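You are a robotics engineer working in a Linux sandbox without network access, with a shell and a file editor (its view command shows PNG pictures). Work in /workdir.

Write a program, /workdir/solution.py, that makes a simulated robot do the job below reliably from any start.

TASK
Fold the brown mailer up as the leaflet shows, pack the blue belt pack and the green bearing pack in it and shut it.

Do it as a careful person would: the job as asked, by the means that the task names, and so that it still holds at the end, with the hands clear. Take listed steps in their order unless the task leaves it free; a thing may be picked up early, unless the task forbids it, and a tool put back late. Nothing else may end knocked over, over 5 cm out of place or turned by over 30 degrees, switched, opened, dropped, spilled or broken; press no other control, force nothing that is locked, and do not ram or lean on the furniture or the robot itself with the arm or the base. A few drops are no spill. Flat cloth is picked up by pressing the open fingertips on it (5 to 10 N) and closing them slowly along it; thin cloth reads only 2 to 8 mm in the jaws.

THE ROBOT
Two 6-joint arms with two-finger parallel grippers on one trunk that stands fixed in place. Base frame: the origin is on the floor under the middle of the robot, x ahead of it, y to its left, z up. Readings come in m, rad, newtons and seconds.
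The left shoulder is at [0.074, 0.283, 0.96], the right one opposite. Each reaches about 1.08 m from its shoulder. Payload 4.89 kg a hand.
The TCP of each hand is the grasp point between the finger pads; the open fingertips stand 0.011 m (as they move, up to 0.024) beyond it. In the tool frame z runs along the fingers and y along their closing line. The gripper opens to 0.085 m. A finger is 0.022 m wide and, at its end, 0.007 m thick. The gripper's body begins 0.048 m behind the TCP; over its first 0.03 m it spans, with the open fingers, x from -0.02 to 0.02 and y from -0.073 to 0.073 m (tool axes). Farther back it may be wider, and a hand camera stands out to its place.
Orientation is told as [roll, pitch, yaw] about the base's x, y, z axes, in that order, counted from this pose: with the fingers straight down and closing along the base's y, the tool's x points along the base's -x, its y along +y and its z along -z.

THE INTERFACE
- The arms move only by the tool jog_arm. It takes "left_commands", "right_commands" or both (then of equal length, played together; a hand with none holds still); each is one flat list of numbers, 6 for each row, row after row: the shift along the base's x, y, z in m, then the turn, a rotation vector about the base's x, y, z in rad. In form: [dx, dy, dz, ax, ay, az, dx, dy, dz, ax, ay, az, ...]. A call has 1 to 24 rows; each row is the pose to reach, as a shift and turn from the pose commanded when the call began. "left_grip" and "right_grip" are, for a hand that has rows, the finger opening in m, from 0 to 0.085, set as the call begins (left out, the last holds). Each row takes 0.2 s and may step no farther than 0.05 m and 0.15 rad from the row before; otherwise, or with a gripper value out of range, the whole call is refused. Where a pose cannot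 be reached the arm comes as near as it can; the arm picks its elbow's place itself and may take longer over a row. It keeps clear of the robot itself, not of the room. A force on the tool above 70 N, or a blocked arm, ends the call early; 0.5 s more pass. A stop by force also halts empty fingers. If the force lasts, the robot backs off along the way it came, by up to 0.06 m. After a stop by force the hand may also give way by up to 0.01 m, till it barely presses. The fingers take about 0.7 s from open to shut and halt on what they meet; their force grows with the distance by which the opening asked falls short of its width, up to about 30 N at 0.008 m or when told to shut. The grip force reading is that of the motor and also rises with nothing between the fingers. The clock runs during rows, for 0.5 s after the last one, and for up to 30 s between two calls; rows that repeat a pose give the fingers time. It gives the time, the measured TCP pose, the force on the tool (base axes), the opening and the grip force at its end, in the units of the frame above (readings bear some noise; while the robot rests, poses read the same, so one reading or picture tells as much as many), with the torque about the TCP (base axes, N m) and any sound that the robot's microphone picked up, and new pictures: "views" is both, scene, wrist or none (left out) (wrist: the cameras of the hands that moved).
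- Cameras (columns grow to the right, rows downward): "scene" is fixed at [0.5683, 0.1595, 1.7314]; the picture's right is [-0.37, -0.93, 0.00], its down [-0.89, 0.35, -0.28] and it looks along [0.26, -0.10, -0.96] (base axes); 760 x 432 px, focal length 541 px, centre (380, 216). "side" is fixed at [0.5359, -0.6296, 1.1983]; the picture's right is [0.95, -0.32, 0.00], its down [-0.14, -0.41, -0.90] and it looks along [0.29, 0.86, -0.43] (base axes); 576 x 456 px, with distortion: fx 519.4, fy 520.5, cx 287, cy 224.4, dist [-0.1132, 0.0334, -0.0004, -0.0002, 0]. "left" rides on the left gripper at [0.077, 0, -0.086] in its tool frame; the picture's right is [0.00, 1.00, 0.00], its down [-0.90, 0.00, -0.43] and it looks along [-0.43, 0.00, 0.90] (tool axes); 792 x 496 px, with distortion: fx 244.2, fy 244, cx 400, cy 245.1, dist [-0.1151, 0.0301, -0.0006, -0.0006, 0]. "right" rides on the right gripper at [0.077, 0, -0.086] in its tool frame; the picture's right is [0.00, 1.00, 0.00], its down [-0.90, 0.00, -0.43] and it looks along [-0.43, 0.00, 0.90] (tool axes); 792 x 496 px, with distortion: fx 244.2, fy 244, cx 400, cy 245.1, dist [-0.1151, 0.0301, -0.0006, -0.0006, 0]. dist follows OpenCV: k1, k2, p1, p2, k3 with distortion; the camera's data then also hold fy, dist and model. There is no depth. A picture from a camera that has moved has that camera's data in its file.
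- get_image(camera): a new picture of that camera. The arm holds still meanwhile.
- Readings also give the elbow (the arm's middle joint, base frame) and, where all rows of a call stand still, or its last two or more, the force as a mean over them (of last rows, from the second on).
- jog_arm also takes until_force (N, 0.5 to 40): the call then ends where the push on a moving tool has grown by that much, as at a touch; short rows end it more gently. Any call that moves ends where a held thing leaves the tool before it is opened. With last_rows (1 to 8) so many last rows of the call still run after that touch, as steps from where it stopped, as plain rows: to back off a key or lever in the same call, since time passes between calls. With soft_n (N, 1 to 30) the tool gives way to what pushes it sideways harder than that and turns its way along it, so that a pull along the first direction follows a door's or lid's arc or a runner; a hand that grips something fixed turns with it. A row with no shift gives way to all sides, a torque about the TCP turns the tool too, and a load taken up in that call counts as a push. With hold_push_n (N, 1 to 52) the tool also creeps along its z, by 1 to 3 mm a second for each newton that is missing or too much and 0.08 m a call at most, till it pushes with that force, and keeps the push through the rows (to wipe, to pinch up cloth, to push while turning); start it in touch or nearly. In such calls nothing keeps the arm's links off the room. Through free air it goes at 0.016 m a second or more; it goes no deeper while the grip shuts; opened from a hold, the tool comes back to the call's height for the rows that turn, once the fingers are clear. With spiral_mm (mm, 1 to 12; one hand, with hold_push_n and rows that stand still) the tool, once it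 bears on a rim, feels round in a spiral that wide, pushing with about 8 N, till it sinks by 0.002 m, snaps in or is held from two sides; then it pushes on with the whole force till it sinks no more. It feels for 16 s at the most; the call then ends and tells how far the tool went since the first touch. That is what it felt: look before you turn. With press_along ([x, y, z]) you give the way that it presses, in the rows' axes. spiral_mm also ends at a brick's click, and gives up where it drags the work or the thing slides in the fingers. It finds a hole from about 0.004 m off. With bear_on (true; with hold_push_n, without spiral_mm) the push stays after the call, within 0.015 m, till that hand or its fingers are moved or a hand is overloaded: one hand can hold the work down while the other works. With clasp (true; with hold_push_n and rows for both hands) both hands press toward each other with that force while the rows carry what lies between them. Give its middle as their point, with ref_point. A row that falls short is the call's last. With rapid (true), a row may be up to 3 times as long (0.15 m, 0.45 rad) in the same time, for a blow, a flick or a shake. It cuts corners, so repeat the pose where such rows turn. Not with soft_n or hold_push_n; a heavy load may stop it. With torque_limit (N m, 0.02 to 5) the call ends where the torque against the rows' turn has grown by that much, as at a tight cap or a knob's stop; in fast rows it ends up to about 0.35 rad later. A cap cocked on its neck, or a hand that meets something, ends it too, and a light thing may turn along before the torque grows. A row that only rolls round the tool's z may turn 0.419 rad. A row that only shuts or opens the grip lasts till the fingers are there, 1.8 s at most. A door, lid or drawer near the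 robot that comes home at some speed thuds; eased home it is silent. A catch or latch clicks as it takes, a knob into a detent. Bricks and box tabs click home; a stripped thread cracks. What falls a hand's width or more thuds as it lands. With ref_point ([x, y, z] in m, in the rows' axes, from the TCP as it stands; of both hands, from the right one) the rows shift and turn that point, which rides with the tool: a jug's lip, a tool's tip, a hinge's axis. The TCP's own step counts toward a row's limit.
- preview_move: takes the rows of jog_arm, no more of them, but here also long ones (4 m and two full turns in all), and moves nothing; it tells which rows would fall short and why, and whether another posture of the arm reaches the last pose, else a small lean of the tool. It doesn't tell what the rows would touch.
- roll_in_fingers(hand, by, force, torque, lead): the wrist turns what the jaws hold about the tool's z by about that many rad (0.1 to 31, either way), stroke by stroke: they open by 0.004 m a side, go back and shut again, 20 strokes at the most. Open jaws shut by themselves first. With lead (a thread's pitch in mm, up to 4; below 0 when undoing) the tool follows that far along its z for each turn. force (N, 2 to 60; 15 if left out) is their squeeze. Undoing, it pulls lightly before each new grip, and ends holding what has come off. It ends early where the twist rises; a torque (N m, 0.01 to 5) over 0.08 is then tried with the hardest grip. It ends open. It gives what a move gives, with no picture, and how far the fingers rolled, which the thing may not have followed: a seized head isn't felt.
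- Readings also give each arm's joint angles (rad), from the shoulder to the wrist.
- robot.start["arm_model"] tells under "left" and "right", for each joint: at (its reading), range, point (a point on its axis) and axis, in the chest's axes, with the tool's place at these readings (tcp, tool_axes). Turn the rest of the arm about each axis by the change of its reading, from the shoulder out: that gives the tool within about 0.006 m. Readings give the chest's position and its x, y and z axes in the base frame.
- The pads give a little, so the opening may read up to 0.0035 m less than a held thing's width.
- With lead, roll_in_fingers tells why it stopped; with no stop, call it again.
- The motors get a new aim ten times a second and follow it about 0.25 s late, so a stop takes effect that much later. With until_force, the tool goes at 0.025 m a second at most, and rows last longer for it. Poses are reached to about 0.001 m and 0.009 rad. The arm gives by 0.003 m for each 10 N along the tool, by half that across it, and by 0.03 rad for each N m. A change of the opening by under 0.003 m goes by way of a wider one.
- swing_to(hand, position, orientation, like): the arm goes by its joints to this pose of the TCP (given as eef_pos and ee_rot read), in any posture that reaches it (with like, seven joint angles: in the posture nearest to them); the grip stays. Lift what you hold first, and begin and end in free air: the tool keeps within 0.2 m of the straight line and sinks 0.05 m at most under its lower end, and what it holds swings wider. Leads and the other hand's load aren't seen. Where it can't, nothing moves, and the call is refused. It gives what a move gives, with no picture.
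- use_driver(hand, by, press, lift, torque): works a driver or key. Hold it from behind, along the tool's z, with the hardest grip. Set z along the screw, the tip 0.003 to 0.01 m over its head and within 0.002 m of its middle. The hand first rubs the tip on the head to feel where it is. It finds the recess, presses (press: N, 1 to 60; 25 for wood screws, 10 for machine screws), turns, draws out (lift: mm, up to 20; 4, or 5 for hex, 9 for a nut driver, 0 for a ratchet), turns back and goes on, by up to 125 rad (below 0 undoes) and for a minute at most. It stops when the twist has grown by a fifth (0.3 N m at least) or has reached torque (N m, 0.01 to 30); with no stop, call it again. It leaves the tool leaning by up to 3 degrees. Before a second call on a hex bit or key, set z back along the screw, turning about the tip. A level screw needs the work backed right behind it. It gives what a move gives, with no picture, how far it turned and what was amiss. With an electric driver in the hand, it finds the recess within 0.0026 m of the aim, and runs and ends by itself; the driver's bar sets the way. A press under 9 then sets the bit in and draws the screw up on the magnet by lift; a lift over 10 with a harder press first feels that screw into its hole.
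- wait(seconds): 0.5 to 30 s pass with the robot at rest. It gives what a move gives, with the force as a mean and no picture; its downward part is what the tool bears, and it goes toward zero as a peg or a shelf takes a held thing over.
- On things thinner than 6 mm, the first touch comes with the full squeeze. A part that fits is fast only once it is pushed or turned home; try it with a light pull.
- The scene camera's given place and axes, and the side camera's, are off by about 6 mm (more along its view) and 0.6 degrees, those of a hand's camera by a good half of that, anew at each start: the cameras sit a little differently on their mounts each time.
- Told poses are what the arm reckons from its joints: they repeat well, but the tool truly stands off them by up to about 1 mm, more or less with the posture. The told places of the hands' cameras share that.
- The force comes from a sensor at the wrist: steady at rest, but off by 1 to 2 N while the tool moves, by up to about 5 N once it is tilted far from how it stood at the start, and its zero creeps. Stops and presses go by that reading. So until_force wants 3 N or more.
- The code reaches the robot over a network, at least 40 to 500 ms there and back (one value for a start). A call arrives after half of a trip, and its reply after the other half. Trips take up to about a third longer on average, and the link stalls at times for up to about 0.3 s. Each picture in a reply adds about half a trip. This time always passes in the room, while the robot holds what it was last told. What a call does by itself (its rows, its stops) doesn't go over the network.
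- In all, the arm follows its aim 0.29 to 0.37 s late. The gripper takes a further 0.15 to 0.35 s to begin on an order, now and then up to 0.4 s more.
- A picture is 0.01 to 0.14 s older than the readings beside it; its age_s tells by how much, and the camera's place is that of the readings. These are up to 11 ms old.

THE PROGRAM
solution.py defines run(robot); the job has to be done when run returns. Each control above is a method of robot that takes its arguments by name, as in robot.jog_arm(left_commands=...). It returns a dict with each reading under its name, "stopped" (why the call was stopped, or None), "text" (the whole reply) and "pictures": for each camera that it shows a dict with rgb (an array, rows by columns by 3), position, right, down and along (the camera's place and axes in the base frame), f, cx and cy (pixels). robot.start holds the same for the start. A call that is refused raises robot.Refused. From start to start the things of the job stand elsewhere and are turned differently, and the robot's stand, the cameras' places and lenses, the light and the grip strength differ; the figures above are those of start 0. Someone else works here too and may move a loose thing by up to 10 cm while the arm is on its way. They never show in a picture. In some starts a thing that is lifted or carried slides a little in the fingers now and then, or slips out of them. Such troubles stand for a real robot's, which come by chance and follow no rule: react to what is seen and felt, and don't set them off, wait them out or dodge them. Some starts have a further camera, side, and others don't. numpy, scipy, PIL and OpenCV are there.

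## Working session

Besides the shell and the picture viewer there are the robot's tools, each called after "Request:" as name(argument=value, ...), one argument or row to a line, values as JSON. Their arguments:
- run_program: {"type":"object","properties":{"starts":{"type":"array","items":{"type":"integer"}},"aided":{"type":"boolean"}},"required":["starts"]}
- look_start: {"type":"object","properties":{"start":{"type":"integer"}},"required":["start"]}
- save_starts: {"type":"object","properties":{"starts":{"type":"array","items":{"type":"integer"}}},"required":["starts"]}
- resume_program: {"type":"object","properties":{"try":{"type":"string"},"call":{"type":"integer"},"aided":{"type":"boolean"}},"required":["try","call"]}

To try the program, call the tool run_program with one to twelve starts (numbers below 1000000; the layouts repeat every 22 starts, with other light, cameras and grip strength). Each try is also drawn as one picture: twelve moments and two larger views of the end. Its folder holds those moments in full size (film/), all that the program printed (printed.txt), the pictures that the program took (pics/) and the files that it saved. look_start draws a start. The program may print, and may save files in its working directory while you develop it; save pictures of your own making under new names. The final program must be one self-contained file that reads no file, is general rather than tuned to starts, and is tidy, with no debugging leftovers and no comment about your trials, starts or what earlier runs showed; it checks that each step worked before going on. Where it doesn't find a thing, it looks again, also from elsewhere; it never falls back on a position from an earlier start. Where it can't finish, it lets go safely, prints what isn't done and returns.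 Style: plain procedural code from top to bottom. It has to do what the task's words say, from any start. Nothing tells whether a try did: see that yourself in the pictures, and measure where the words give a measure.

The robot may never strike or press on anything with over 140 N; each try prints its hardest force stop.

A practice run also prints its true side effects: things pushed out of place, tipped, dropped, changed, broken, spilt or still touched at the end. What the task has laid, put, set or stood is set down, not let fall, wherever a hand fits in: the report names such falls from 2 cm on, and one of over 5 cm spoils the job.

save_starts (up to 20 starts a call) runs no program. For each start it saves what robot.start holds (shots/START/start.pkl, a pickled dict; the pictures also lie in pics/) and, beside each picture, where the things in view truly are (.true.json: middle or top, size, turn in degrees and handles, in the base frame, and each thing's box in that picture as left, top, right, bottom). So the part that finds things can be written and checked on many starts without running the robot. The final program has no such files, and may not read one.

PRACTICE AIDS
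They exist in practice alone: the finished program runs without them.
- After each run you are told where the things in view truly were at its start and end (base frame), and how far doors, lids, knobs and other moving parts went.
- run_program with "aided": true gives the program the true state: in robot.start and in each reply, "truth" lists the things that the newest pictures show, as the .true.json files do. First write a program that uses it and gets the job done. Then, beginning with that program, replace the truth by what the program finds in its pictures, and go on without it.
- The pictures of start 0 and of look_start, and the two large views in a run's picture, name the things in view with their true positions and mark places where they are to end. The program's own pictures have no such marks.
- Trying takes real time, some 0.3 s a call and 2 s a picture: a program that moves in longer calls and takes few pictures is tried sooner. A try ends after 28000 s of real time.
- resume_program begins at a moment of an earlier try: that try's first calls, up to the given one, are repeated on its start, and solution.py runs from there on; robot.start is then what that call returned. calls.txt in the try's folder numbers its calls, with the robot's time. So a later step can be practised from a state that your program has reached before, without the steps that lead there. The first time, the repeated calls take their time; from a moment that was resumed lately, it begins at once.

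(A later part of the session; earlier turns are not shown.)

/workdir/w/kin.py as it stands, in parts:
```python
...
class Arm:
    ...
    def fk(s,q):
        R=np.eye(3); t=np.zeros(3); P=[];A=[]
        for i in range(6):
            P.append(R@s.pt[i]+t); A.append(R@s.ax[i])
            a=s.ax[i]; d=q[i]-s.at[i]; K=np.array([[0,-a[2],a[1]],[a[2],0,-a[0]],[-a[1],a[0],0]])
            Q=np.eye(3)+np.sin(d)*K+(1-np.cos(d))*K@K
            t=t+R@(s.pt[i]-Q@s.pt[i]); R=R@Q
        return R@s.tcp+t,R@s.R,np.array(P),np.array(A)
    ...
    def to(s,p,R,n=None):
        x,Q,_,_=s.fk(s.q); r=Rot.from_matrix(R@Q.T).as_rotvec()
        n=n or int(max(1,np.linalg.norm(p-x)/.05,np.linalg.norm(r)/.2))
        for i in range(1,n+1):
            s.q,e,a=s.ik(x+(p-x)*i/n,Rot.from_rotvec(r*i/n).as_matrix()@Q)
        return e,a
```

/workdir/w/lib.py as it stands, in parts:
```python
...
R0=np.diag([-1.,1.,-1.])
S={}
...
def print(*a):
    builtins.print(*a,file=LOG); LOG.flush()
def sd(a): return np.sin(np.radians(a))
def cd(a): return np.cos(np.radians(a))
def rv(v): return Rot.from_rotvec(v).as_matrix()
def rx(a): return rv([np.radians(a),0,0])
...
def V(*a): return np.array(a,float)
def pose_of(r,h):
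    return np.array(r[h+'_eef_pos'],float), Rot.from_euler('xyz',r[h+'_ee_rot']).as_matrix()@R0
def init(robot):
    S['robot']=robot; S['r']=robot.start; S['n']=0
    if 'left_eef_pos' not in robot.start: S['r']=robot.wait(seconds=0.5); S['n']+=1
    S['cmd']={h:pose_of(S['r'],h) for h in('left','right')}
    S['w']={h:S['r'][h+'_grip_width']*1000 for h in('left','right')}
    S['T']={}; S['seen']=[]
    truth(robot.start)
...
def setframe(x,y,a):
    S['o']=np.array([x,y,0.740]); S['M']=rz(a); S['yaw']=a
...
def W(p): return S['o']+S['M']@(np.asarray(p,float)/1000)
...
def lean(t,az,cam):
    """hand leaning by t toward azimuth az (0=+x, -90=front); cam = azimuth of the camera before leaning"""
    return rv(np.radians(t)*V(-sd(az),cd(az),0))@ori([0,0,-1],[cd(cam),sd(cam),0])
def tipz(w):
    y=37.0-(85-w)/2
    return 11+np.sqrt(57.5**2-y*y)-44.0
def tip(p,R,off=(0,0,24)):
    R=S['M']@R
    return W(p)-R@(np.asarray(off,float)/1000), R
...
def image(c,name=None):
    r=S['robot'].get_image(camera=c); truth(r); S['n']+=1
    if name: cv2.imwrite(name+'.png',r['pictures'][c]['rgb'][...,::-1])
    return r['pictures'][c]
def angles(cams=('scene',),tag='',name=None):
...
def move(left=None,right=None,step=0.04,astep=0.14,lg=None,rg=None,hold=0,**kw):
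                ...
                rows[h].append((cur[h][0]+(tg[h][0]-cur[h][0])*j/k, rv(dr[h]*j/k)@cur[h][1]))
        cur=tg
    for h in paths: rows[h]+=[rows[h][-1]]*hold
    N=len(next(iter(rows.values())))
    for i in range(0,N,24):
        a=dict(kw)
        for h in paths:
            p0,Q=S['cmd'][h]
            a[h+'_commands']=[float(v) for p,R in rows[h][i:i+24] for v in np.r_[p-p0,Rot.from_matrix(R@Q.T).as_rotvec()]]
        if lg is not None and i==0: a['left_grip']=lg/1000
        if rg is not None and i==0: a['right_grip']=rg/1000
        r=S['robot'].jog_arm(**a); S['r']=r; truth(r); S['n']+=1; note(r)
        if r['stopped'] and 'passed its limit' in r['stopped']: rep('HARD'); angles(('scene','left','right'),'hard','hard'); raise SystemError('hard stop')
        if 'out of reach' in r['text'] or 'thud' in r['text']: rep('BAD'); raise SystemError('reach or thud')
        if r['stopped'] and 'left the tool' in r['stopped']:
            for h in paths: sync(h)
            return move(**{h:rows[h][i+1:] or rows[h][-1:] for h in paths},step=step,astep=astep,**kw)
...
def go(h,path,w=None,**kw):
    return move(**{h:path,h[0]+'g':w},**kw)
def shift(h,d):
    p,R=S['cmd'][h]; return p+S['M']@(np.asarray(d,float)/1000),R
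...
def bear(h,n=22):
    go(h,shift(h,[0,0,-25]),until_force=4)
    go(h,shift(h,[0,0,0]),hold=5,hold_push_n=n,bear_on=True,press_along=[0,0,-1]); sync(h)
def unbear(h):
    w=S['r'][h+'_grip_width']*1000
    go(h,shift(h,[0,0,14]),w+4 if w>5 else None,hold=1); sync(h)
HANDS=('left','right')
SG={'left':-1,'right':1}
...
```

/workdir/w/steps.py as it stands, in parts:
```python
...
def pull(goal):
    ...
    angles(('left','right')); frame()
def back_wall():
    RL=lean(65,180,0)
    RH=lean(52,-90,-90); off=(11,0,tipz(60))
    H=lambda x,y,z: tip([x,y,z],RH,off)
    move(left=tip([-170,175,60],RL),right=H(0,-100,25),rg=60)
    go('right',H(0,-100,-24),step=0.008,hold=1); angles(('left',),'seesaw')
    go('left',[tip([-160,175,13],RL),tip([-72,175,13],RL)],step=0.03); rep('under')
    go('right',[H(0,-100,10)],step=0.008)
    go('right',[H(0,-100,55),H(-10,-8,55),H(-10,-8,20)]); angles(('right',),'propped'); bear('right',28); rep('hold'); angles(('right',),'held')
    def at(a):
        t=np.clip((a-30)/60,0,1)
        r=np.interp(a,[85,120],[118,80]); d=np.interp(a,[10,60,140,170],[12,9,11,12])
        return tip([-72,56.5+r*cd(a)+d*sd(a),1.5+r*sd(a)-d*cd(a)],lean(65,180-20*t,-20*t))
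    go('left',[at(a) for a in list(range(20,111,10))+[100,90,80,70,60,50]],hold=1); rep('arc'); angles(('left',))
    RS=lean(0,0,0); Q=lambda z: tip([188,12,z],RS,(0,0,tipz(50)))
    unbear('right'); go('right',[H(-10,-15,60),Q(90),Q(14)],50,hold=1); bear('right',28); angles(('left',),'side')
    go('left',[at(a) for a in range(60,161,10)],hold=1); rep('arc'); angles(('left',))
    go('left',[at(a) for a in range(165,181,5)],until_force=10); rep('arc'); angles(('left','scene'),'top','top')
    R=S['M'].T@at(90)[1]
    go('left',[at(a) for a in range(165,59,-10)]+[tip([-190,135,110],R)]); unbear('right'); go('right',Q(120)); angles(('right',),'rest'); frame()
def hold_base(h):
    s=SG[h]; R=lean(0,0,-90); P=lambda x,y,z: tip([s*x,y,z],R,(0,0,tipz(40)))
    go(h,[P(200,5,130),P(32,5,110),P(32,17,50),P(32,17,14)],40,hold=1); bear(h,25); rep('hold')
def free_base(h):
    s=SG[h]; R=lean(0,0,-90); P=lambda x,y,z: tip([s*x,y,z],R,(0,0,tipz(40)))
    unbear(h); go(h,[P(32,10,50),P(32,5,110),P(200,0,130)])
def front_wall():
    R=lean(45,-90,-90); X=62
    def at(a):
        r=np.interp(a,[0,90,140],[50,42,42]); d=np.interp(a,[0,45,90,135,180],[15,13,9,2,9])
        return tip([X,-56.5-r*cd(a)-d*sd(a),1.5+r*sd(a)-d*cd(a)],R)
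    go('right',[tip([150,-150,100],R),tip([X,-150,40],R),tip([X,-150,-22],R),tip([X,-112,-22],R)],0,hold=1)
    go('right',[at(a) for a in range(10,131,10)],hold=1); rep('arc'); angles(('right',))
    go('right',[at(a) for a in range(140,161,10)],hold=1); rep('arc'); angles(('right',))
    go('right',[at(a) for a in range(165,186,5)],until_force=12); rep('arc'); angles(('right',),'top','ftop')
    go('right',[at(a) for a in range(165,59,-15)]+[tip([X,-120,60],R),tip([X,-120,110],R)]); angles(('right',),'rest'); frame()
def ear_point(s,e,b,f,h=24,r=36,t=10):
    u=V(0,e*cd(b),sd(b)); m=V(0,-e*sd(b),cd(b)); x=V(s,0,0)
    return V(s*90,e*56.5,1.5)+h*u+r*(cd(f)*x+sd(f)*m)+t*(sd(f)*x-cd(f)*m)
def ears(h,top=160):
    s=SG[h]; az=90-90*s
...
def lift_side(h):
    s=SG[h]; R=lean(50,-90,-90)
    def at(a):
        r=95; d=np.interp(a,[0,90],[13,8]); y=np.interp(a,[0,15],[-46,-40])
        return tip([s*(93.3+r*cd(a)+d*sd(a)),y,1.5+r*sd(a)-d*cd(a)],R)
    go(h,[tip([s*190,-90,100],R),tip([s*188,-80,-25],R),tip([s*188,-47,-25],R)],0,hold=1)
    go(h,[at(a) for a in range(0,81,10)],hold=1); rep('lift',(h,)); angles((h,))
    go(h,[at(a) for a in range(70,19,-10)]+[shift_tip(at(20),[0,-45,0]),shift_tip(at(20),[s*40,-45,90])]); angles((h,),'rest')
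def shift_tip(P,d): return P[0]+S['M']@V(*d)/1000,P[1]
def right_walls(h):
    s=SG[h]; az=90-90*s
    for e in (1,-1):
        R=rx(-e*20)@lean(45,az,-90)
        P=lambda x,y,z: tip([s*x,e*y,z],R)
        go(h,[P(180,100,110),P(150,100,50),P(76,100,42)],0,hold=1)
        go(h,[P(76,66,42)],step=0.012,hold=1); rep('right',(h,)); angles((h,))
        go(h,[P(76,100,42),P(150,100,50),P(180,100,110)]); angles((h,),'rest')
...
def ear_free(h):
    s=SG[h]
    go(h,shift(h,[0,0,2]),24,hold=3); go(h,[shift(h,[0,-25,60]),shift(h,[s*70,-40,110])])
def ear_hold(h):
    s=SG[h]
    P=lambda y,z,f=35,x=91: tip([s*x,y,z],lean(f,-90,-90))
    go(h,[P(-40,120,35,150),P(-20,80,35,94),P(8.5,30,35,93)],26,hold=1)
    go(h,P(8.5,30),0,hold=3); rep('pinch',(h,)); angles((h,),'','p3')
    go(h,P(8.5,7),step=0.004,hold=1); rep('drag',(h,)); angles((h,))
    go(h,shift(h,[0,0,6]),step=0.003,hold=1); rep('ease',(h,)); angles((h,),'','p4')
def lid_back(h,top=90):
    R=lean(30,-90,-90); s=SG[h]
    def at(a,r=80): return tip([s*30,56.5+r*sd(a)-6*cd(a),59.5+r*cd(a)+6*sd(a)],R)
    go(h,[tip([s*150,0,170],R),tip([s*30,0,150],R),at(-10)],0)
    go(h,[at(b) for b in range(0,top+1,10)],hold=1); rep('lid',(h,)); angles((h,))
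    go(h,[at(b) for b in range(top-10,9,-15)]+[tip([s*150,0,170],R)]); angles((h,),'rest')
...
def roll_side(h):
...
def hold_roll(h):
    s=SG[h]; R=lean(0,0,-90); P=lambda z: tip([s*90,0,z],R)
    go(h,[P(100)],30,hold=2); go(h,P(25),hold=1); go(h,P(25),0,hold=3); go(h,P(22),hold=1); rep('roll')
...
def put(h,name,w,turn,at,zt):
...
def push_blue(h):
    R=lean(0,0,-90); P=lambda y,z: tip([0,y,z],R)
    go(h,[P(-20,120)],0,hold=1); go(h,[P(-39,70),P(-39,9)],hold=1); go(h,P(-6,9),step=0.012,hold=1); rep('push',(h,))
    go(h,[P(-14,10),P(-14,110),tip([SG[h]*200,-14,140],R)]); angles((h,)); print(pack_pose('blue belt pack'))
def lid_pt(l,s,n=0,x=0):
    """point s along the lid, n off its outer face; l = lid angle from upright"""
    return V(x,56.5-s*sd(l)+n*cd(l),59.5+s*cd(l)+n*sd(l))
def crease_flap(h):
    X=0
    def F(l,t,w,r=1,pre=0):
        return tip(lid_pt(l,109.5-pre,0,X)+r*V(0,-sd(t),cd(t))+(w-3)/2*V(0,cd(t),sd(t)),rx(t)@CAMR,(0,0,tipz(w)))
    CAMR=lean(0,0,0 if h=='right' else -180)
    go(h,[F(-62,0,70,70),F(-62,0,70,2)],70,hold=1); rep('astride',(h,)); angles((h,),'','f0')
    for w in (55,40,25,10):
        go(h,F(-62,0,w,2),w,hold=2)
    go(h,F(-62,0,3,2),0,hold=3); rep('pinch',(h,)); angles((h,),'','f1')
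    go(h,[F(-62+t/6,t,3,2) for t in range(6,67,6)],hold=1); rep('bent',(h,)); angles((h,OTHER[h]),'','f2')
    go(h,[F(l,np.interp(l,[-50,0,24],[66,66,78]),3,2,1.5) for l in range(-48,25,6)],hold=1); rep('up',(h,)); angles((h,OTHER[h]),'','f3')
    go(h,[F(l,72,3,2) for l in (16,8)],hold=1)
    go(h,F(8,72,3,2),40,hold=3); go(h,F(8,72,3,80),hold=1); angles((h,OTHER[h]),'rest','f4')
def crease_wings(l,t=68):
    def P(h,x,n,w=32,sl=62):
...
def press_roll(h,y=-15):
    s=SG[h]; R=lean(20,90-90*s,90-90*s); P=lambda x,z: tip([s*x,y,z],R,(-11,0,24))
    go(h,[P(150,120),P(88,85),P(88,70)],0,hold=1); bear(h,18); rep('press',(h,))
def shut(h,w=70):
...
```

```bash
cd /workdir; python3 - <<'E'
import re
s=open('w/steps.py').read()
def cut(name):
    global s
    s=re.sub(r'def %s\(.*?(?=\ndef |\Z)\n?'%name,'',s,count=1,flags=re.S)
for n in 'hold_far free_far ear_press ear_release ear_pinch seat about_x back_wall'.split(): cut(n)
s+='''def back_wall():
    RL=lean(65,180,0)
    RH=lean(52,-90,-90); off=(11,0,tipz(60))
    H=lambda x,y,z: tip([x,y,z],RH,off)
    move(left=tip([-170,175,60],RL),right=H(0,-100,25),rg=60)
    go('right',H(0,-100,-24),step=0.008,hold=1); angles(('left',),'seesaw')
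    go('left',[tip([-160,175,13],RL),tip([-72,175,13],RL)],step=0.03); rep('under')
    go('right',[H(0,-100,10)],step=0.008)
    go('right',[H(0,-100,55),H(-10,-8,55),H(-10,-8,20)]); bear('right',28); rep('hold'); angles(('right',),'held')
    def at(a):
        t=np.clip((a-30)/60,0,1)
        r=118; d=np.interp(a,[10,60,140],[12,9,10])
        return tip([-72,56.5+r*cd(a)+d*sd(a),1.5+r*sd(a)-d*cd(a)],lean(65,180-20*t,-20*t))
    go('left',[at(a) for a in range(20,131,10)],hold=1); rep('arc')
    go('left',[at(a) for a in range(135,146,5)],until_force=10); rep('arc'); angles(('left',))
    R=at(90)[1]; R=S['M'].T@R
    go('left',[at(a) for a in range(130,49,-10)]+[tip([-190,135,100],R),tip([-200,5,130],lean(0,0,-90))])
    unbear('right'); go('right',[H(-10,-8,50),H(0,-130,80),H(150,-150,100)]); angles(HANDS,'rest'); frame()
def slide_back(d):
    go('right',shift('right',[110,0,40])); go('left',shift('left',[0,0,1.5]),hold=1); go('left',shift('left',[0,d,0]),step=0.015,hold=1)
    go('left',shift('left',[0,0,0]),30,hold=3); go('left',[shift('left',[0,-10,75]),shift('left',[-110,-40,115])])
def both_look(tag=''):
    angles(HANDS,tag); frame()
def home(h,w=None):
    go(h,tip([SG[h]*200,0,140],lean(0,0,-90)),w)
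def job(goal):
    pull(goal); back_wall()
    hold_base('left'); front_wall(); ears('right')
    free_base('left'); both_look(); hold_base('right'); ears('left')
    lift_side('left'); right_walls('left'); free_base('right'); both_look()
    ear_hold('right'); guard(45); lid_back('left',105); both_look(); roll_side('left')
    hold_roll('left'); ear_free('right'); both_look()
    lift_side('right'); both_look(); roll_side('right')
    slide_back(50); both_look()
    if S.get('packs',1):
        put('left','blue belt pack',45,0,(0,0),6); push_blue('left'); frame()
        put('right','green bearing pack',75,90,(0,-19),4)
    home('right',0); both_look(); press_roll('right',-30)
    go('left',[tip([-150,30,200],lean(0,0,-150))],70); crease_flap('left')
    go('left',[tip([-100,-60,230],rx(40)@lean(0,0,0)),tip([-200,40,190],lean(30,180,0))],32)
    unbear('right'); go('right',[shift('right',[60,0,60]),tip([200,0,160],lean(30,0,-90))]); both_look()
    crease_wings(hinge('lid')); frame()
    go('right',tip([200,0,150],lean(30,0,-90)),0)
    press_roll('right'); go('left',tip([-200,30,200],lean(30,180,-90)))
    shut('left')
    unbear('right'); go('right',shift('right',[60,0,60])); home('right'); home('left'); both_look('end')
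'''
s=s.replace("CAMR=lean(0,0,0 if h=='right' else -180)","CAMR=lean(0,0,-180)")
s=s.replace("go('left',[tip([-100,-60,230],rx(40)@lean(0,0,0)),","go('left',[tip([-100,-60,230],rx(40)@lean(0,0,-180)),tip([-200,0,200],lean(10,180,-90)),")
open('w/steps.py','w').write(s)
E
cat > w/dry.py <<'E'
import sys,os; sys.path.insert(0,'/workdir/w'); os.chdir('/tmp')
from kin import *
import inspect
exec(open('/workdir/w/lib.py').read()); exec(open('/workdir/w/steps.py').read())
class Fake:
    def __init__(s):
        s.A={h:Arm(h) for h in HANDS}; s.c={h:s.A[h].fk(s.A[h].q)[:2] for h in HANDS}; s.w={h:.085 for h in HANDS}; s.bad={}; s.start=s.rep(); s.t=0
    def rep(s):
        r=dict(stopped=None,text='')
        for h in HANDS:
            p,R=s.c[h]; r[h+'_eef_pos']=p; r[h+'_ee_rot']=Rot.from_matrix(R@R0.T).as_euler('xyz'); r[h+'_force']=np.zeros(3); r[h+'_grip_width']=s.w[h]
        return r
    def jog_arm(s,**k):
        fn=[f.function for f in inspect.stack(0) if f.function not in('jog_arm','move','go','<lambda>','bear','unbear')][0]
        for h in HANDS:
            if h+'_commands' not in k: continue
            s.w[h]=k.get(h+'_grip',s.w[h]); p0,Q=s.c[h]
            for row in np.reshape(k[h+'_commands'],(-1,6)):
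                s.c[h]=(p0+row[:3],rv(row[3:])@Q); e,a=s.A[h].to(*s.c[h],n=1); q=s.A[h].q; s.t+=.2
                b=s.bad.setdefault((fn,h),[0,9,9,9,9]); b[0]=max(b[0],e*1000,a*300); b[1]=min(b[1],q[2]); b[2]=min(b[2],abs(np.sin(q[4])))
                b[3]=min(b[3],np.minimum(q-s.A[h].rng[:,0],s.A[h].rng[:,1]-q)[[0,1,3,4,5]].min()); b[4]=min(b[4],s.A[h].fk(q)[2][3:,2].min()-.74)
        return s.rep()
def angles(*a,**k): pass
def frame(): pass
def hinge(k): return {'lid':-5}.get(k,70)
def guard(n): pass
_sb=slide_back
def slide_back(d):
    _sb(d); setframe(*W([0,d,0])[:2],S['yaw'])
if __name__=='__main__':
  for g in eval(sys.argv[1]):
    f=Fake(); init(f); setframe(g[0]+.11,g[1],-90); S['packs']=0; job(g)
    builtins.print(g,round(f.t),[(k,np.round(v,2).tolist()) for k,v in f.bad.items() if v[0]>1 or v[1]<.35 or v[2]<.3 or v[3]<.1 or v[4]<.08])
E
time python3 w/dry.py "[(x,y,-90) for x in (.642,.692) for y in (0.0,.1,.2,.25)]"
```

```text
(0.642, 0.0, -90) 233 [(('back_wall', 'right'), [0.06, 1.54, 0.84, 0.83, 0.08]), (('lift_side', 'left'), [0.02, 1.71, 0.84, 0.61, 0.07]), (('lift_side', 'right'), [0.06, 2.22, 0.95, 0.61, 0.07]), (('crease_flap', 'left'), [45.71, 0.03, 0.83, 0.56, 0.12])]
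(0.642, 0.1, -90) 233 [(('lift_side', 'left'), [0.03, 1.72, 0.85, 0.41, 0.07]), (('lift_side', 'right'), [0.02, 2.02, 0.9, 0.85, 0.07])]
(0.642, 0.2, -90) 233 [(('lift_side', 'left'), [0.05, 1.68, 0.87, 0.33, 0.07]), (('lift_side', 'right'), [0.0, 1.78, 0.85, 0.84, 0.08])]
(0.642, 0.25, -90) 233 [(('pull', 'right'), [34.97, 0.03, 1.0, 0.5, 0.16]), (('lift_side', 'left'), [0.04, 1.63, 0.88, 0.36, 0.07]), (('lift_side', 'right'), [0.0, 1.65, 0.83, 0.81, 0.08])]
(0.692, 0.0, -90) 233 [(('back_wall', 'right'), [0.06, 1.38, 0.87, 0.87, 0.07]), (('lift_side', 'left'), [0.01, 1.54, 0.84, 0.72, 0.07]), (('lift_side', 'right'), [0.03, 2.1, 0.96, 0.72, 0.07]), (('crease_flap', 'left'), [74.24, 0.03, 0.85, 0.53, 0.12])]
(0.692, 0.1, -90) 233 [(('back_wall', 'right'), [0.05, 1.2, 0.82, 0.78, 0.08]), (('lift_side', 'left'), [0.01, 1.55, 0.85, 0.57, 0.07]), (('lift_side', 'right'), [0.01, 1.91, 0.91, 0.92, 0.07]), (('crease_flap', 'left'), [50.11, 0.03, 0.92, 0.55, 0.12])]
(0.692, 0.2, -90) 233 [(('pull', 'right'), [50.85, 0.03, 1.0, 0.42, 0.13]), (('back_wall', 'left'), [0.14, 0.3, 0.49, 0.62, 0.08]), (('lift_side', 'left'), [0.02, 1.51, 0.87, 0.51, 0.07]), (('lift_side', 'right'), [0.0, 1.68, 0.87, 0.88, 0.08]), (('crease_flap', 'left'), [0.13, 0.1, 0.98, 0.57, 0.12])]
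(0.692, 0.25, -90) 234 [(('pull', 'right'), [67.99, 0.03, 1.0, 0.4, 0.12]), (('back_wall', 'left'), [20.6, 0.03, 0.52, 0.47, 0.08]), (('hold_base', 'right'), [0.1, 0.32, 0.85, 0.62, 0.15]), (('lift_side', 'left'), [0.03, 1.47, 0.88, 0.54, 0.07]), (('free_base', 'right'), [0.05, 0.32, 1.0, 0.63, 0.17]), (('lift_side', 'right'), [0.0, 1.54, 0.85, 0.84, 0.08]), (('crease_flap', 'left'), [0.13, 0.34, 1.0, 0.52, 0.12])]
real	0m13.086s
user	0m12.977s
sys	0m0.156s
```

```bash
cd /workdir; python3 - <<'E'
import re
s=open('w/steps.py').read()
s=re.sub(r'def crease_flap\(.*?(?=\ndef )','''def crease_flap(h):
    CAMR=lean(0,0,-180)
    def F(l,t,r=4):
        return tip(lid_pt(l,109.5)+r*V(0,-sd(t),cd(t)),rx(t)@CAMR)
    def B(l,t,w,depth,gap=0):
        return tip(lid_pt(l,161)-depth*V(0,-sd(t),cd(t))-(w/2-1.5-gap)*V(0,cd(t),sd(t)),rx(t)@CAMR,(0,0,tipz(w)))
    l0=hinge('lid')
    go(h,[shift_tip(B(l0,15,60,-40,14),[-120,-60,10]),B(l0,15,60,-25,14),B(l0,15,60,20,14)],60,hold=1); rep('astride',(h,)); angles((h,),'','f0')
    go(h,[B(l,np.interp(l,[-50,-10],[15,0]),60,np.interp(l,[-45,-5],[20,44])) for l in np.linspace(l0,-2,7)],hold=1); rep('raised',(h,)); angles((h,))
    go(h,F(-2,0),0,step=0.012,hold=3); rep('pinch',(h,)); angles((h,),'','f1')
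    go(h,[F(l,np.interp(l,[-62,-2],[58,0])) for l in range(-8,-63,-6)],hold=1); rep('bent',(h,)); angles((h,),'','f2')
    go(h,[F(l,np.interp(l,[-56,0,24],[58,62,76])) for l in range(-56,25,8)],hold=1); rep('up',(h,)); angles((h,),'','f3')
    go(h,[F(l,66) for l in (12,2)],hold=1)
    go(h,F(2,66),40,hold=3); go(h,F(2,66,80),hold=1); angles((h,),'rest','f4')''',s,count=1,flags=re.S)
s=s.replace("slide_back(50)","slide_back(36)").replace("    go('left',[tip([-150,30,200],lean(0,0,-150))],70); crease_flap('left')","    crease_flap('left')")
open('w/steps.py','w').write(s)
s=open('w/lib.py').read()
s=s.replace("""    if name: cv2.imwrite(name+'.png',r['pictures'][c]['rgb'][...,::-1])
""","""    import inspect,pickle
    p=r['pictures'][c]; cv2.imwrite('d%03d_%s.png'%(S['n'],c),p['rgb'][...,::-1])
    S.setdefault('D',[]).append(dict(n=S['n'],c=c,cam={k:v for k,v in p.items() if k!='rgb'},truth=r.get('truth'),hands={h:pose_of(S['r'],h)+(S['r'][h+'_grip_width'],) for h in HANDS},where=[f.function+':%d'%f.lineno for f in inspect.stack(0)[2:4]]))
    pickle.dump(S['D'],open('data.pkl','wb'))
""")
open('w/lib.py','w').write(s)
E
sed -i "s/return {'lid':-5}.get(k,70)/return (-5 if inspect.stack(0)[1].function=='job' else -54) if k=='lid' else 70/" w/dry.py
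python3 w/dry.py "[(x,y,-90) for x in (.642,.692) for y in (0.05,.1,.15,.2)]" | sed "s/(('lift_side[^]]*\]),\? \?//g"
cat > w/r.py <<'E'
def run(robot):
    init(robot); frame(); S['packs']=1
    job((0.642,float(np.clip(S['o'][1],.1,.17)),-90))
E
./mk
```

```text
(0.642, 0.05, -90) 232 [(('back_wall', 'right'), [0.06, 1.47, 0.82, 0.78, 0.08]), ]
(0.642, 0.1, -90) 232 []
(0.642, 0.15, -90) 232 []
(0.642, 0.2, -90) 232 []
(0.692, 0.05, -90) 232 [(('back_wall', 'right'), [0.05, 1.3, 0.84, 0.82, 0.08]), ]
(0.692, 0.1, -90) 232 [(('back_wall', 'right'), [0.05, 1.2, 0.82, 0.78, 0.08]), ]
(0.692, 0.15, -90) 232 [(('pull', 'right'), [23.2, 0.03, 1.0, 0.58, 0.16]), ]
(0.692, 0.2, -90) 233 [(('pull', 'right'), [50.85, 0.03, 1.0, 0.42, 0.13]), (('back_wall', 'left'), [0.14, 0.3, 0.49, 0.62, 0.08]), ]
```

Request:
run_program(
  starts=[1,3,11],
  aided=true,
)

```text
start 1: the program crashed; ended at 201 s after 133 calls; force stops 1, the hardest at 70 N; side effects: mailer right front ear is still touched; mailer right back ear is still touched; mailer left inner is still touched; picture: runs/033_start1/film.png
truly, at the start (base frame, m): brown mailer middle [0.741, 0.135, 0.741], turned -93.0 degrees; blue belt pack middle [0.956, 0.346, 0.748], turned -83.0 degrees; brown mailer inside top [0.745, 0.135, 0.743], turned -93.0 degrees; green bearing pack middle [0.829, -0.112, 0.748], turned -158.0 degrees; brown mailer left front ear middle [0.664, 0.255, 0.741], turned to -0.0 degrees (shut 90.0, open 0.0); brown mailer left inner wall middle [0.752, 0.322, 0.741], turned to 0.0 degrees (shut 90.0, open 0.0); brown mailer left wall top middle [0.75, 0.29, 0.741], turned to 0.0 degrees (shut 90.0, open 0.0); brown mailer left outer wall middle [0.748, 0.258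, 0.741], turned to -0.0 degrees (shut 90.0, open 0.0); brown mailer front wall middle [0.656, 0.14, 0.741], turned to 0.0 degrees (shut 90.0, open 0.0); brown mailer right inner wall middle [0.731, -0.051, 0.741], turned to 0.0 degrees (shut 90.0, open 0.0); brown mailer left back ear middle [0.832, 0.245, 0.741], turned to 0.0 degrees (shut 90.0, open 0.0); purple dusting nozzle middle [0.902, -0.355, 0.779], turned -90.0 degrees; green cloth middle [0.738, -0.449, 0.755], its own corners [[0.784, -0.405, 0.741], [0.672, -0.436, 0.741], [0.655, -0.507, 0.741], [0.863, -0.476, 0.741]], 30% lying open; brown mailer right wall top middle [0.733, -0.019, 0.741], turned to 0.0 degrees (shut 90.0, open 0.0); brown mailer right outer wall middle [0.734, 0.013, 0.741], turned to -0.0 degrees (shut 90.0, open 0.0); brown mailer right front ear middle [0.651, 0.025, 0.741], turned to -0.0 degrees (shut 90.0, open 0.0)
truly, at the end (base frame, m): brown mailer middle [0.647, 0.138, 0.742], turned -86.0 degrees; blue belt pack middle [0.956, 0.346, 0.748], turned -83.0 degrees; brown mailer inside top [0.651, 0.138, 0.743], turned -86.0 degrees; green bearing pack middle [0.829, -0.112, 0.748], turned -158.0 degrees; brown mailer right front ear middle [0.621, 0.046, 0.771], turned to 89.5 degrees (shut 90.0, open 0.0); brown mailer left inner wall middle [0.639, 0.246, 0.797], turned to 72.0 degrees (shut 90.0, open 0.0); brown mailer right back ear middle [0.69, 0.05, 0.773], turned to 89.3 degrees (shut 90.0, open 0.0); brown mailer right outer wall middle [0.656, 0.015, 0.743], turned to 0.5 degrees (shut 90.0, open 0.0); brown mailer left wall top middle [0.637, 0.273, 0.785], turned to 46.2 degrees (shut 90.0, open 0.0); brown mailer left front ear middle [0.608, 0.228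, 0.77], turned to 84.1 degrees (shut 90.0, open 0.0); brown mailer left back ear middle [0.677, 0.236, 0.773], turned to 77.2 degrees (shut 90.0, open 0.0); brown mailer left outer wall middle [0.639, 0.252, 0.761], turned to 43.2 degrees (shut 90.0, open 0.0); brown mailer right wall top middle [0.658, -0.017, 0.743], turned to -0.0 degrees (shut 90.0, open 0.0); brown mailer front wall middle [0.59, 0.134, 0.771], turned to 88.3 degrees (shut 90.0, open 0.0); brown mailer right inner wall middle [0.661, -0.048, 0.743], turned to -0.0 degrees (shut 90.0, open 0.0); brown mailer left lid wing middle [0.743, 0.241, 0.843], turned to 51.3 degrees (shut 90.0, open 0.0)
truly, parts that move: brown mailer left front ear turns from 90 (shut) to 0 (open) degrees: -0 at the start, -23.2 to 161.6 on the way, 84.1 at the end; brown mailer left inner wall turns from 90 (shut) to 0 (open) degrees: 0 at the start, 0 to 119.7 on the way, 72 at the end; brown mailer left wall top turns from 90 (shut) to 0 (open) degrees: 0 at the start, 0 to 73.8 on the way, 46.2 at the end; brown mailer left outer wall turns from 90 (shut) to 0 (open) degrees: -0 at the start, -0 to 90.4 on the way, 43.2 at the end; brown mailer front wall turns from 90 (shut) to 0 (open) degrees: 0 at the start, -1.1 to 143.4 on the way, 88.3 at the end; brown mailer right inner wall turns from 90 (shut) to 0 (open) degrees: 0 at the start, 0 to 0 on the way, -0 at the end; brown mailer left back ear turns from 90 (shut) to 0 (open) degrees: 0 at the start, -1.3 to 154.2 on the way, 77.2 at the end; brown mailer right wall top turns from 90 (shut) to 0 (open) degrees: 0 at the start, 0 to 0 on the way, -0 at the end
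Traceback (most recent call last):
  File "solution.py", line 387, in run
    job((0.642,float(np.clip(S['o'][1],.1,.17)),-90))
    ~~~^^^^^^^^^^^^^^^^^^^^^^^^^^^^^^^^^^^^^^^^^^^^^^
  File "solution.py", line 370, in job
    hold_roll('left'); ear_free('right'); both_look()
    ~~~~~~~~~^^^^^^^^
  File "solution.py", line 270, in hold_roll
    go(h,[P(100)],30,hold=2); go(h,P(25),hold=1); go(h,P(25),0,hold=3); go(h,P(22),hold=1); rep('roll')
                              ~~^^^^^^^^^^^^^^^^
  File "solution.py", line 141, in go
    return move(**{h:path,h[0]+'g':w},**kw)
  File "solution.py", line 122, in move
    if r['stopped'] and 'passed its limit' in r['stopped']: rep('HARD'); angles(('scene','left','right'),'hard','hard'); raise SystemError('hard stop')
                                                                                                                         ^^^^^^^^^^^^^^^^^^^^^^^^^^^^^^
SystemError: hard stop

start 3: the program crashed; ended at 22 s after 15 calls; force stops 1, the hardest at 70 N; side effects: mailer front is still touched; belt pack is still touched; picture: runs/033_start3/film.png
truly, at the start (base frame, m): brown mailer middle [0.745, 0.05, 0.741], turned -90.0 degrees; blue belt pack middle [0.836, 0.354, 0.748], turned -87.0 degrees; brown mailer inside top [0.749, 0.05, 0.743], turned -90.0 degrees; green bearing pack middle [0.858, -0.163, 0.748], turned -85.0 degrees; green cloth middle [0.738, -0.399, 0.755], its own corners [[0.784, -0.355, 0.741], [0.672, -0.386, 0.741], [0.655, -0.457, 0.741], [0.863, -0.426, 0.741]], 30% lying open; brown mailer left inner wall middle [0.745, 0.236, 0.741], turned to 0.0 degrees (shut 90.0, open 0.0); brown mailer right inner wall middle [0.746, -0.137, 0.741], turned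 to 0.0 degrees (shut 90.0, open 0.0); brown mailer left wall top middle [0.745, 0.205, 0.741], turned to 0.0 degrees (shut 90.0, open 0.0); brown mailer right wall top middle [0.746, -0.105, 0.741], turned to 0.0 degrees (shut 90.0, open 0.0); purple dusting nozzle middle [0.902, -0.305, 0.779], turned -90.0 degrees; brown mailer left outer wall middle [0.745, 0.172, 0.741], turned to -0.0 degrees (shut 90.0, open 0.0); brown mailer right front ear middle [0.661, -0.065, 0.741], turned to -0.0 degrees (shut 90.0, open 0.0); brown mailer left front ear middle [0.661, 0.164, 0.741], turned to -0.0 degrees (shut 90.0, open 0.0); brown mailer right outer wall middle [0.746, -0.073, 0.741], turned to -0.0 degrees (shut 90.0, open 0.0); white narrow nozzle middle [0.902, -0.395, 0.782], turned -90.0 degrees; brown mailer left back ear middle [0.829, 0.165, 0.741], turned to 0.0 degrees (shut 90.0, open 0.0)
truly, at the end (base frame, m): brown mailer middle [0.637, 0.1, 0.75], turned -90.0 degrees; blue belt pack middle [0.836, 0.355, 0.748], turned -87.0 degrees; brown mailer inside top [0.64, 0.1, 0.753], turned -90.0 degrees; green bearing pack middle [0.858, -0.163, 0.748], turned -85.0 degrees; brown mailer front wall middle [0.557, 0.1, 0.721], turned to -1.3 degrees (shut 90.0, open 0.0); brown mailer left lid wing middle [0.797, 0.204, 0.806], turned to 0.0 degrees (shut 90.0, open 0.0); brown mailer left front ear middle [0.557, 0.215, 0.721], turned to 0.0 degrees (shut 90.0, open 0.0); brown mailer right front ear middle [0.558, -0.015, 0.722], turned to 0.0 degrees (shut 90.0, open 0.0); brown mailer left back ear middle [0.716, 0.215, 0.778], turned to 0.7 degrees (shut 90.0, open 0.0); brown mailer left outer wall middle [0.636, 0.223, 0.75], turned to 0.0 degrees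 (shut 90.0, open 0.0); brown mailer right outer wall middle [0.637, -0.022, 0.75], turned to 0.0 degrees (shut 90.0, open 0.0); brown mailer left inner wall middle [0.636, 0.287, 0.75], turned to 0.0 degrees (shut 90.0, open 0.0); brown mailer left wall top middle [0.636, 0.255, 0.75], turned to 0.0 degrees (shut 90.0, open 0.0); brown mailer lid middle [0.797, 0.101, 0.806], turned to -0.0 degrees (shut 90.0, open 0.0); brown mailer right wall top middle [0.637, -0.055, 0.751], turned to 0.0 degrees (shut 90.0, open 0.0); brown mailer back wall middle [0.718, 0.1, 0.779], turned to -0.8 degrees (shut 90.0, open 0.0)
truly, parts that move: brown mailer left inner wall turns from 90 (shut) to 0 (open) degrees: 0 at the start, 0 to 0 on the way, 0 at the end; brown mailer right inner wall turns from 90 (shut) to 0 (open) degrees: 0 at the start, 0 to 0 on the way, 0 at the end; brown mailer left wall top turns from 90 (shut) to 0 (open) degrees: 0 at the start, 0 to 0 on the way, 0 at the end; brown mailer right wall top turns from 90 (shut) to 0 (open) degrees: 0 at the start, 0 to 0 on the way, 0 at the end; brown mailer left outer wall turns from 90 (shut) to 0 (open) degrees: -0 at the start, -0 to -0 on the way, 0 at the end; brown mailer right front ear turns from 90 (shut) to 0 (open) degrees: -0 at the start, -0 to -0 on the way, 0 at the end; brown mailer left front ear turns from 90 (shut) to 0 (open) degrees: -0 at the start, -0 to -0 on the way, 0 at the end; brown mailer right outer wall turns from 90 (shut) to 0 (open) degrees: -0 at the start, -0 to -0 on the way, 0 at the end
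Traceback (most recent call last):
  File "solution.py", line 387, in run
    job((0.642,float(np.clip(S['o'][1],.1,.17)),-90))
    ~~~^^^^^^^^^^^^^^^^^^^^^^^^^^^^^^^^^^^^^^^^^^^^^^
  File "solution.py", line 365, in job
    pull(goal); back_wall()
                ~~~~~~~~~^^
  File "solution.py", line 345, in back_wall
    go('left',[tip([-160,175,13],RL),tip([-72,175,13],RL)],step=0.03); rep('under')
    ~~^^^^^^^^^^^^^^^^^^^^^^^^^^^^^^^^^^^^^^^^^^^^^^^^^^^^^^^^^^^^^^^
  File "solution.py", line 141, in go
    return move(**{h:path,h[0]+'g':w},**kw)
  File "solution.py", line 122, in move
    if r['stopped'] and 'passed its limit' in r['stopped']: rep('HARD'); angles(('scene','left','right'),'hard','hard'); raise SystemError('hard stop')
                                                                                                                         ^^^^^^^^^^^^^^^^^^^^^^^^^^^^^^
SystemError: hard stop

start 11: the program crashed; ended at 385 s after 196 calls; force stops 0; side effects: none; picture: runs/033_start11/film.png
truly, at the start (base frame, m): brown mailer middle [0.759, 0.139, 0.741], turned -90.0 degrees; blue belt pack middle [0.844, 0.421, 0.748], turned -76.0 degrees; brown mailer inside top [0.763, 0.139, 0.743], turned -90.0 degrees; green bearing pack middle [0.917, -0.093, 0.748], turned -117.0 degrees; brown mailer right front ear middle [0.675, 0.024, 0.741], turned to -0.0 degrees (shut 90.0, open 0.0); brown mailer right inner wall middle [0.759, -0.048, 0.741], turned to 0.0 degrees (shut 90.0, open 0.0); brown mailer right wall top middle [0.759, -0.016, 0.741], turned to 0.0 degrees (shut 90.0, open 0.0); brown mailer left front ear middle [0.675, 0.254, 0.741], turned to -0.0 degrees (shut 90.0, open 0.0); brown mailer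 right outer wall middle [0.759, 0.016, 0.741], turned to -0.0 degrees (shut 90.0, open 0.0); green cloth middle [0.738, -0.349, 0.755], its own corners [[0.784, -0.305, 0.741], [0.672, -0.336, 0.741], [0.655, -0.407, 0.741], [0.863, -0.376, 0.741]], 30% lying open; brown mailer front wall middle [0.674, 0.139, 0.741], turned to 0.0 degrees (shut 90.0, open 0.0); brown mailer left inner wall middle [0.759, 0.326, 0.741], turned to 0.0 degrees (shut 90.0, open 0.0); brown mailer left wall top middle [0.759, 0.294, 0.741], turned to 0.0 degrees (shut 90.0, open 0.0); brown mailer left outer wall middle [0.759, 0.261, 0.741], turned to -0.0 degrees (shut 90.0, open 0.0); brown mailer right back ear middle [0.843, 0.024, 0.741], turned to 0.0 degrees (shut 90.0, open 0.0); purple dusting nozzle middle [0.902, -0.255, 0.779], turned -90.0 degrees
truly, at the end (base frame, m): brown mailer middle [0.681, 0.061, 0.741], turned -82.0 degrees; blue belt pack middle [0.711, 0.086, 0.751], turned -82.0 degrees; brown mailer inside top [0.685, 0.061, 0.743], turned -82.0 degrees; green bearing pack middle [0.917, -0.093, 0.748], turned -117.0 degrees; brown mailer right lid wing middle [0.831, -0.016, 0.816], turned to 44.1 degrees (shut 90.0, open 0.0); brown mailer left inner wall middle [0.661, 0.192, 0.796], turned to 6.7 degrees (shut 90.0, open 0.0); brown mailer left wall top middle [0.66, 0.205, 0.767], turned to 86.9 degrees (shut 90.0, open 0.0); brown mailer left back ear middle [0.715, 0.165, 0.777], turned to 70.7 degrees (shut 90.0, open 0.0); brown mailer left outer wall middle [0.663, 0.18, 0.753], turned to 22.2 degrees (shut 90.0, open 0.0); brown mailer left front ear middle [0.629, 0.151, 0.773], turned to 74.5 degrees (shut 90.0, open 0.0); purple dusting nozzle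 middle [0.902, -0.255, 0.779], turned -90.0 degrees; brown mailer left lid wing middle [0.803, 0.175, 0.818], turned to 49.9 degrees (shut 90.0, open 0.0); brown mailer tuck flap middle [0.896, 0.092, 0.815], turned to -0.0 degrees (shut 90.0, open 0.0); black slim nozzle middle [0.997, -0.255, 0.815], turned -90.0 degrees; brown mailer right back ear middle [0.742, -0.024, 0.778], turned to 82.2 degrees (shut 90.0, open 0.0); brown mailer lid middle [0.818, 0.081, 0.801], turned to -50.9 degrees (shut 90.0, open 0.0)
truly, parts that move: brown mailer right front ear turns from 90 (shut) to 0 (open) degrees: -0 at the start, -25.6 to 157 on the way, 84.9 at the end; brown mailer right inner wall turns from 90 (shut) to 0 (open) degrees: 0 at the start, -0.1 to 0 on the way, -0 at the end; brown mailer right wall top turns from 90 (shut) to 0 (open) degrees: 0 at the start, -0.1 to 0 on the way, -0 at the end; brown mailer left front ear turns from 90 (shut) to 0 (open) degrees: -0 at the start, -25.6 to 162.2 on the way, 74.5 at the end; brown mailer right outer wall turns from 90 (shut) to 0 (open) degrees: -0 at the start, -0.2 to 0.4 on the way, 0 at the end; brown mailer front wall turns from 90 (shut) to 0 (open) degrees: 0 at the start, -0.9 to 144.4 on the way, 80 at the end; brown mailer left inner wall turns from 90 (shut) to 0 (open) degrees: 0 at the start, -35.3 to 110.3 on the way, 6.7 at the end; brown mailer left wall top turns from 90 (shut) to 0 (open) degrees: 0 at the start, 0 to 145.7 on the way, 86.9 at the end
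Traceback (most recent call last):
  File "solution.py", line 387, in run
    job((0.642,float(np.clip(S['o'][1],.1,.17)),-90))
    ~~~^^^^^^^^^^^^^^^^^^^^^^^^^^^^^^^^^^^^^^^^^^^^^^
  File "solution.py", line 375, in job
    put('right','green bearing pack',75,90,(0,-19),4)
    ~~~^^^^^^^^^^^^^^^^^^^^^^^^^^^^^^^^^^^^^^^^^^^^^^
  File "solution.py", line 280, in put
    go(h,[P(c[0],c[1],130,a,w)],85,hold=1); angles((h,)); c,b=pack_pose(name); a+=(b+turn-a+90)%180-90
    ~~^^^^^^^^^^^^^^^^^^^^^^^^^^^^^^^^^^^^
  File "solution.py", line 141, in go
    return move(**{h:path,h[0]+'g':w},**kw)
  File "solution.py", line 123, in move
    if 'out of reach' in r['text'] or 'thud' in r['text']: rep('BAD'); raise SystemError('reach or thud')
                                                                       ^^^^^^^^^^^^^^^^^^^^^^^^^^^^^^^^^^
SystemError: reach or thud
```

```bash
cd /workdir; ls runs | tail -3; for d in $(ls -d runs/* | tail -3); do echo $d; wc -l $d/log.txt; tail -3 $d/printed.txt; done; d=$(ls -d runs/* | tail -3 | head -1); cut -c1-200 $d/log.txt | sed -E 's/ (lbe|lfe|rbe|rfe|liw|low|lwt|riw|row|rwt)=(8[6-9]|9[0-4])//g' | grep -E '^ '
```

```text
033_start1
033_start11
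033_start3
runs/033_start1
77 runs/033_start1/log.txt
    if r['stopped'] and 'passed its limit' in r['stopped']: rep('HARD'); angles(('scene','left','right'),'hard','hard'); raise SystemError('hard stop')
                                                                                                                         ^^^^^^^^^^^^^^^^^^^^^^^^^^^^^^
SystemError: hard stop
runs/033_start11
115 runs/033_start11/log.txt
    if 'out of reach' in r['text'] or 'thud' in r['text']: rep('BAD'); raise SystemError('reach or thud')
                                                                       ^^^^^^^^^^^^^^^^^^^^^^^^^^^^^^^^^^
SystemError: reach or thud
runs/033_start3
8 runs/033_start3/log.txt
    if r['stopped'] and 'passed its limit' in r['stopped']: rep('HARD'); angles(('scene','left','right'),'hard','hard'); raise SystemError('hard stop')
                                                                                                                         ^^^^^^^^^^^^^^^^^^^^^^^^^^^^^^
SystemError: hard stop
   A  #8 [-1, -1, 2] -90.0 0 fw=180
   A seesaw #11 [0, -3, 11] -90.0 20 
   A held #17 [1, -2, 2] -90.0 1 bw=13 LW=31 l=4
   A  #20 [1, -2, 1] -90.0 0 bw=134 LW=18
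   A rest #25 [1, -2, 1] -90.0 0 bw=66 LW=18
   A  #31 [0, 1, 1] -89.0 0 bw=66 fw=125 LW=18
   A  #33 [0, 1, 1] -89.0 0 bw=66 fw=143 lfe=-16 LW=18 rfe=-16
   A top #35 [0, 1, 1] -89.0 0 bw=66 fw=143 lfe=-23 LW=18 rfe=-23
   A rest #37 [0, 1, 1] -89.0 0 bw=66 fw=79 lfe=-11 LW=18 rfe=-11
   A  #40 [0, 0, 1] -90.0 0 bw=66 fw=73 lfe=-11 rfe=157
   A rest #42 [0, 0, 1] -90.0 0 bw=66 fw=72 lfe=-11 LW=18 rfe=81
   A  #45 [-2, 4, 1] -87.0 0 bw=65 fw=72 lfe=-11 rbe=154 rfe=81 RW=76
   A rest #47 [-2, 4, 1] -87.0 0 bw=62 fw=72 lfe=-11 rbe=79 rfe=81 RW=50
   A  #51 [-1, 3, 1] -87.0 0 bw=62 fw=72 lfe=-11 LW=18 rbe=79 rfe=81 RW=50
   A  #57 [-1, 0, 1] -87.0 0 bw=62 fw=69 lfe=162 rbe=79 rfe=81 RW=50
   A rest #59 [-1, 0, 1] -87.0 0 bw=62 fw=68 lfe=84 rbe=79 rfe=81 RW=50
   A  #62 [-1, 0, 1] -87.0 0 bw=57 fw=68 lbe=154 lfe=84 LW=52 rbe=79 rfe=81
   A rest #64 [-1, 0, 1] -87.0 0 bw=57 fw=68 lbe=80 lfe=84 LW=52 rbe=79 rfe=81 RW=50
   A  #67 [-1, 0, 1] -87.0 0 bw=57 fw=68 lbe=84 liw=4 low=81 lwt=5 rbe=79 rfe=81
   A rest #69 [-1, 0, 1] -87.0 0 bw=57 fw=68 lbe=80 lfe=84 low=38 rbe=79 rfe=81 RW=50
   A  #72 [-1, -1, 1] -86.0 0 bw=86 fw=68 lbe=80 LW=52 low=36 l=-11 rbe=79 rfe=81 RW=50
   A rest #74 [-1, -1, 1] -86.0 0 bw=66 fw=68 lbe=80 lfe=84 LW=52 rbe=79 rfe=81 RW=50
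   A  #77 [-1, 0, 1] -86.0 0 bw=66 fw=92 lbe=80 low=36 rbe=79 rfe=81
   A rest #79 [-1, 0, 1] -86.0 0 bw=66 fw=80 lbe=80 lfe=84 rbe=79 rfe=81 RW=50
   A  #83 [-1, 0, 1] -86.0 0 bw=66 fw=80 lbe=80 lfe=84 LW=52 low=36 rbe=79 rfe=81 RW=50
   A  #86 [-3, -2, 1] -85.0 0 bw=65 fw=79 lfe=84 RW=50
   A  #88 [-3, -2, 2] -85.0 0 bw=70 fw=80 lfe=84 RW=50
   A  #90 [-3, 1, 2] -85.0 0 bw=79 fw=87 lfe=84 RW=50
   A  #93 [-3, 1, 2] -85.0 0 bw=79 fw=87 lbe=80 LW=51 l=-91 RW=50
   A rest #95 [-2, 1, 2] -85.0 0 bw=79 fw=87 LW=51 l=-49 RW=50
   A  #97 [-2, 1, 2] -85.0 0 bw=79 fw=87 LW=51 l=-49 RW=50
   A  #100 [0, 0, 1] -85.0 0 bw=79 fw=87 lbe=97 liw=14 lwt=69
   A  #103 [0, 0, 1] -85.0 0 bw=79 fw=87 lbe=98 liw=22 lwt=74
   A  #106 [0, 0, 1] -85.0 0 bw=79 fw=87 liw=52 lwt=69
   A  #109 [1, 1, 1] -85.0 0 bw=79 fw=87 liw=75 lwt=66
   A  #112 [0, 1, 1] -85.0 0 bw=79 fw=87 liw=99 lwt=59
   !!#113 stopped in row 2 (left hand): the held thing left the tool; the commanded pose is now the measured one
   A  #116 [-1, 1, 1] -85.0 0 bw=80 fw=88 liw=114 lwt=57
   A  #119 [0, 1, 2] -85.0 0 bw=81 fw=88 liw=120 lwt=60
   A open #121 [0, 2, 2] -85.0 0 bw=81 fw=88 liw=110 lwt=55
   A free #124 [2, 3, 2] -86.0 0 bw=81 fw=88 lbe=80 lfe=85 liw=69 LW=51 low=52 lwt=40
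   A  #126 [2, 3, 2] -86.0 0 bw=81 fw=88 lbe=81 lfe=85 liw=78 LW=51 low=51 lwt=38
   A off #128 [2, 3, 2] -86.0 0 bw=81 fw=88 lbe=80 lfe=85 liw=69 LW=51 low=51 lwt=38
   !!#130 stopped in row 3 (left hand): the force on the tool passed its limit at 70 N (the readings are from after the stop); the commanded pose is now the measured one
   A hard #133 [2, 3, 2] -86.0 0 bw=81 fw=88 lbe=77 lfe=84 liw=72 LW=51 low=43 lwt=46
```

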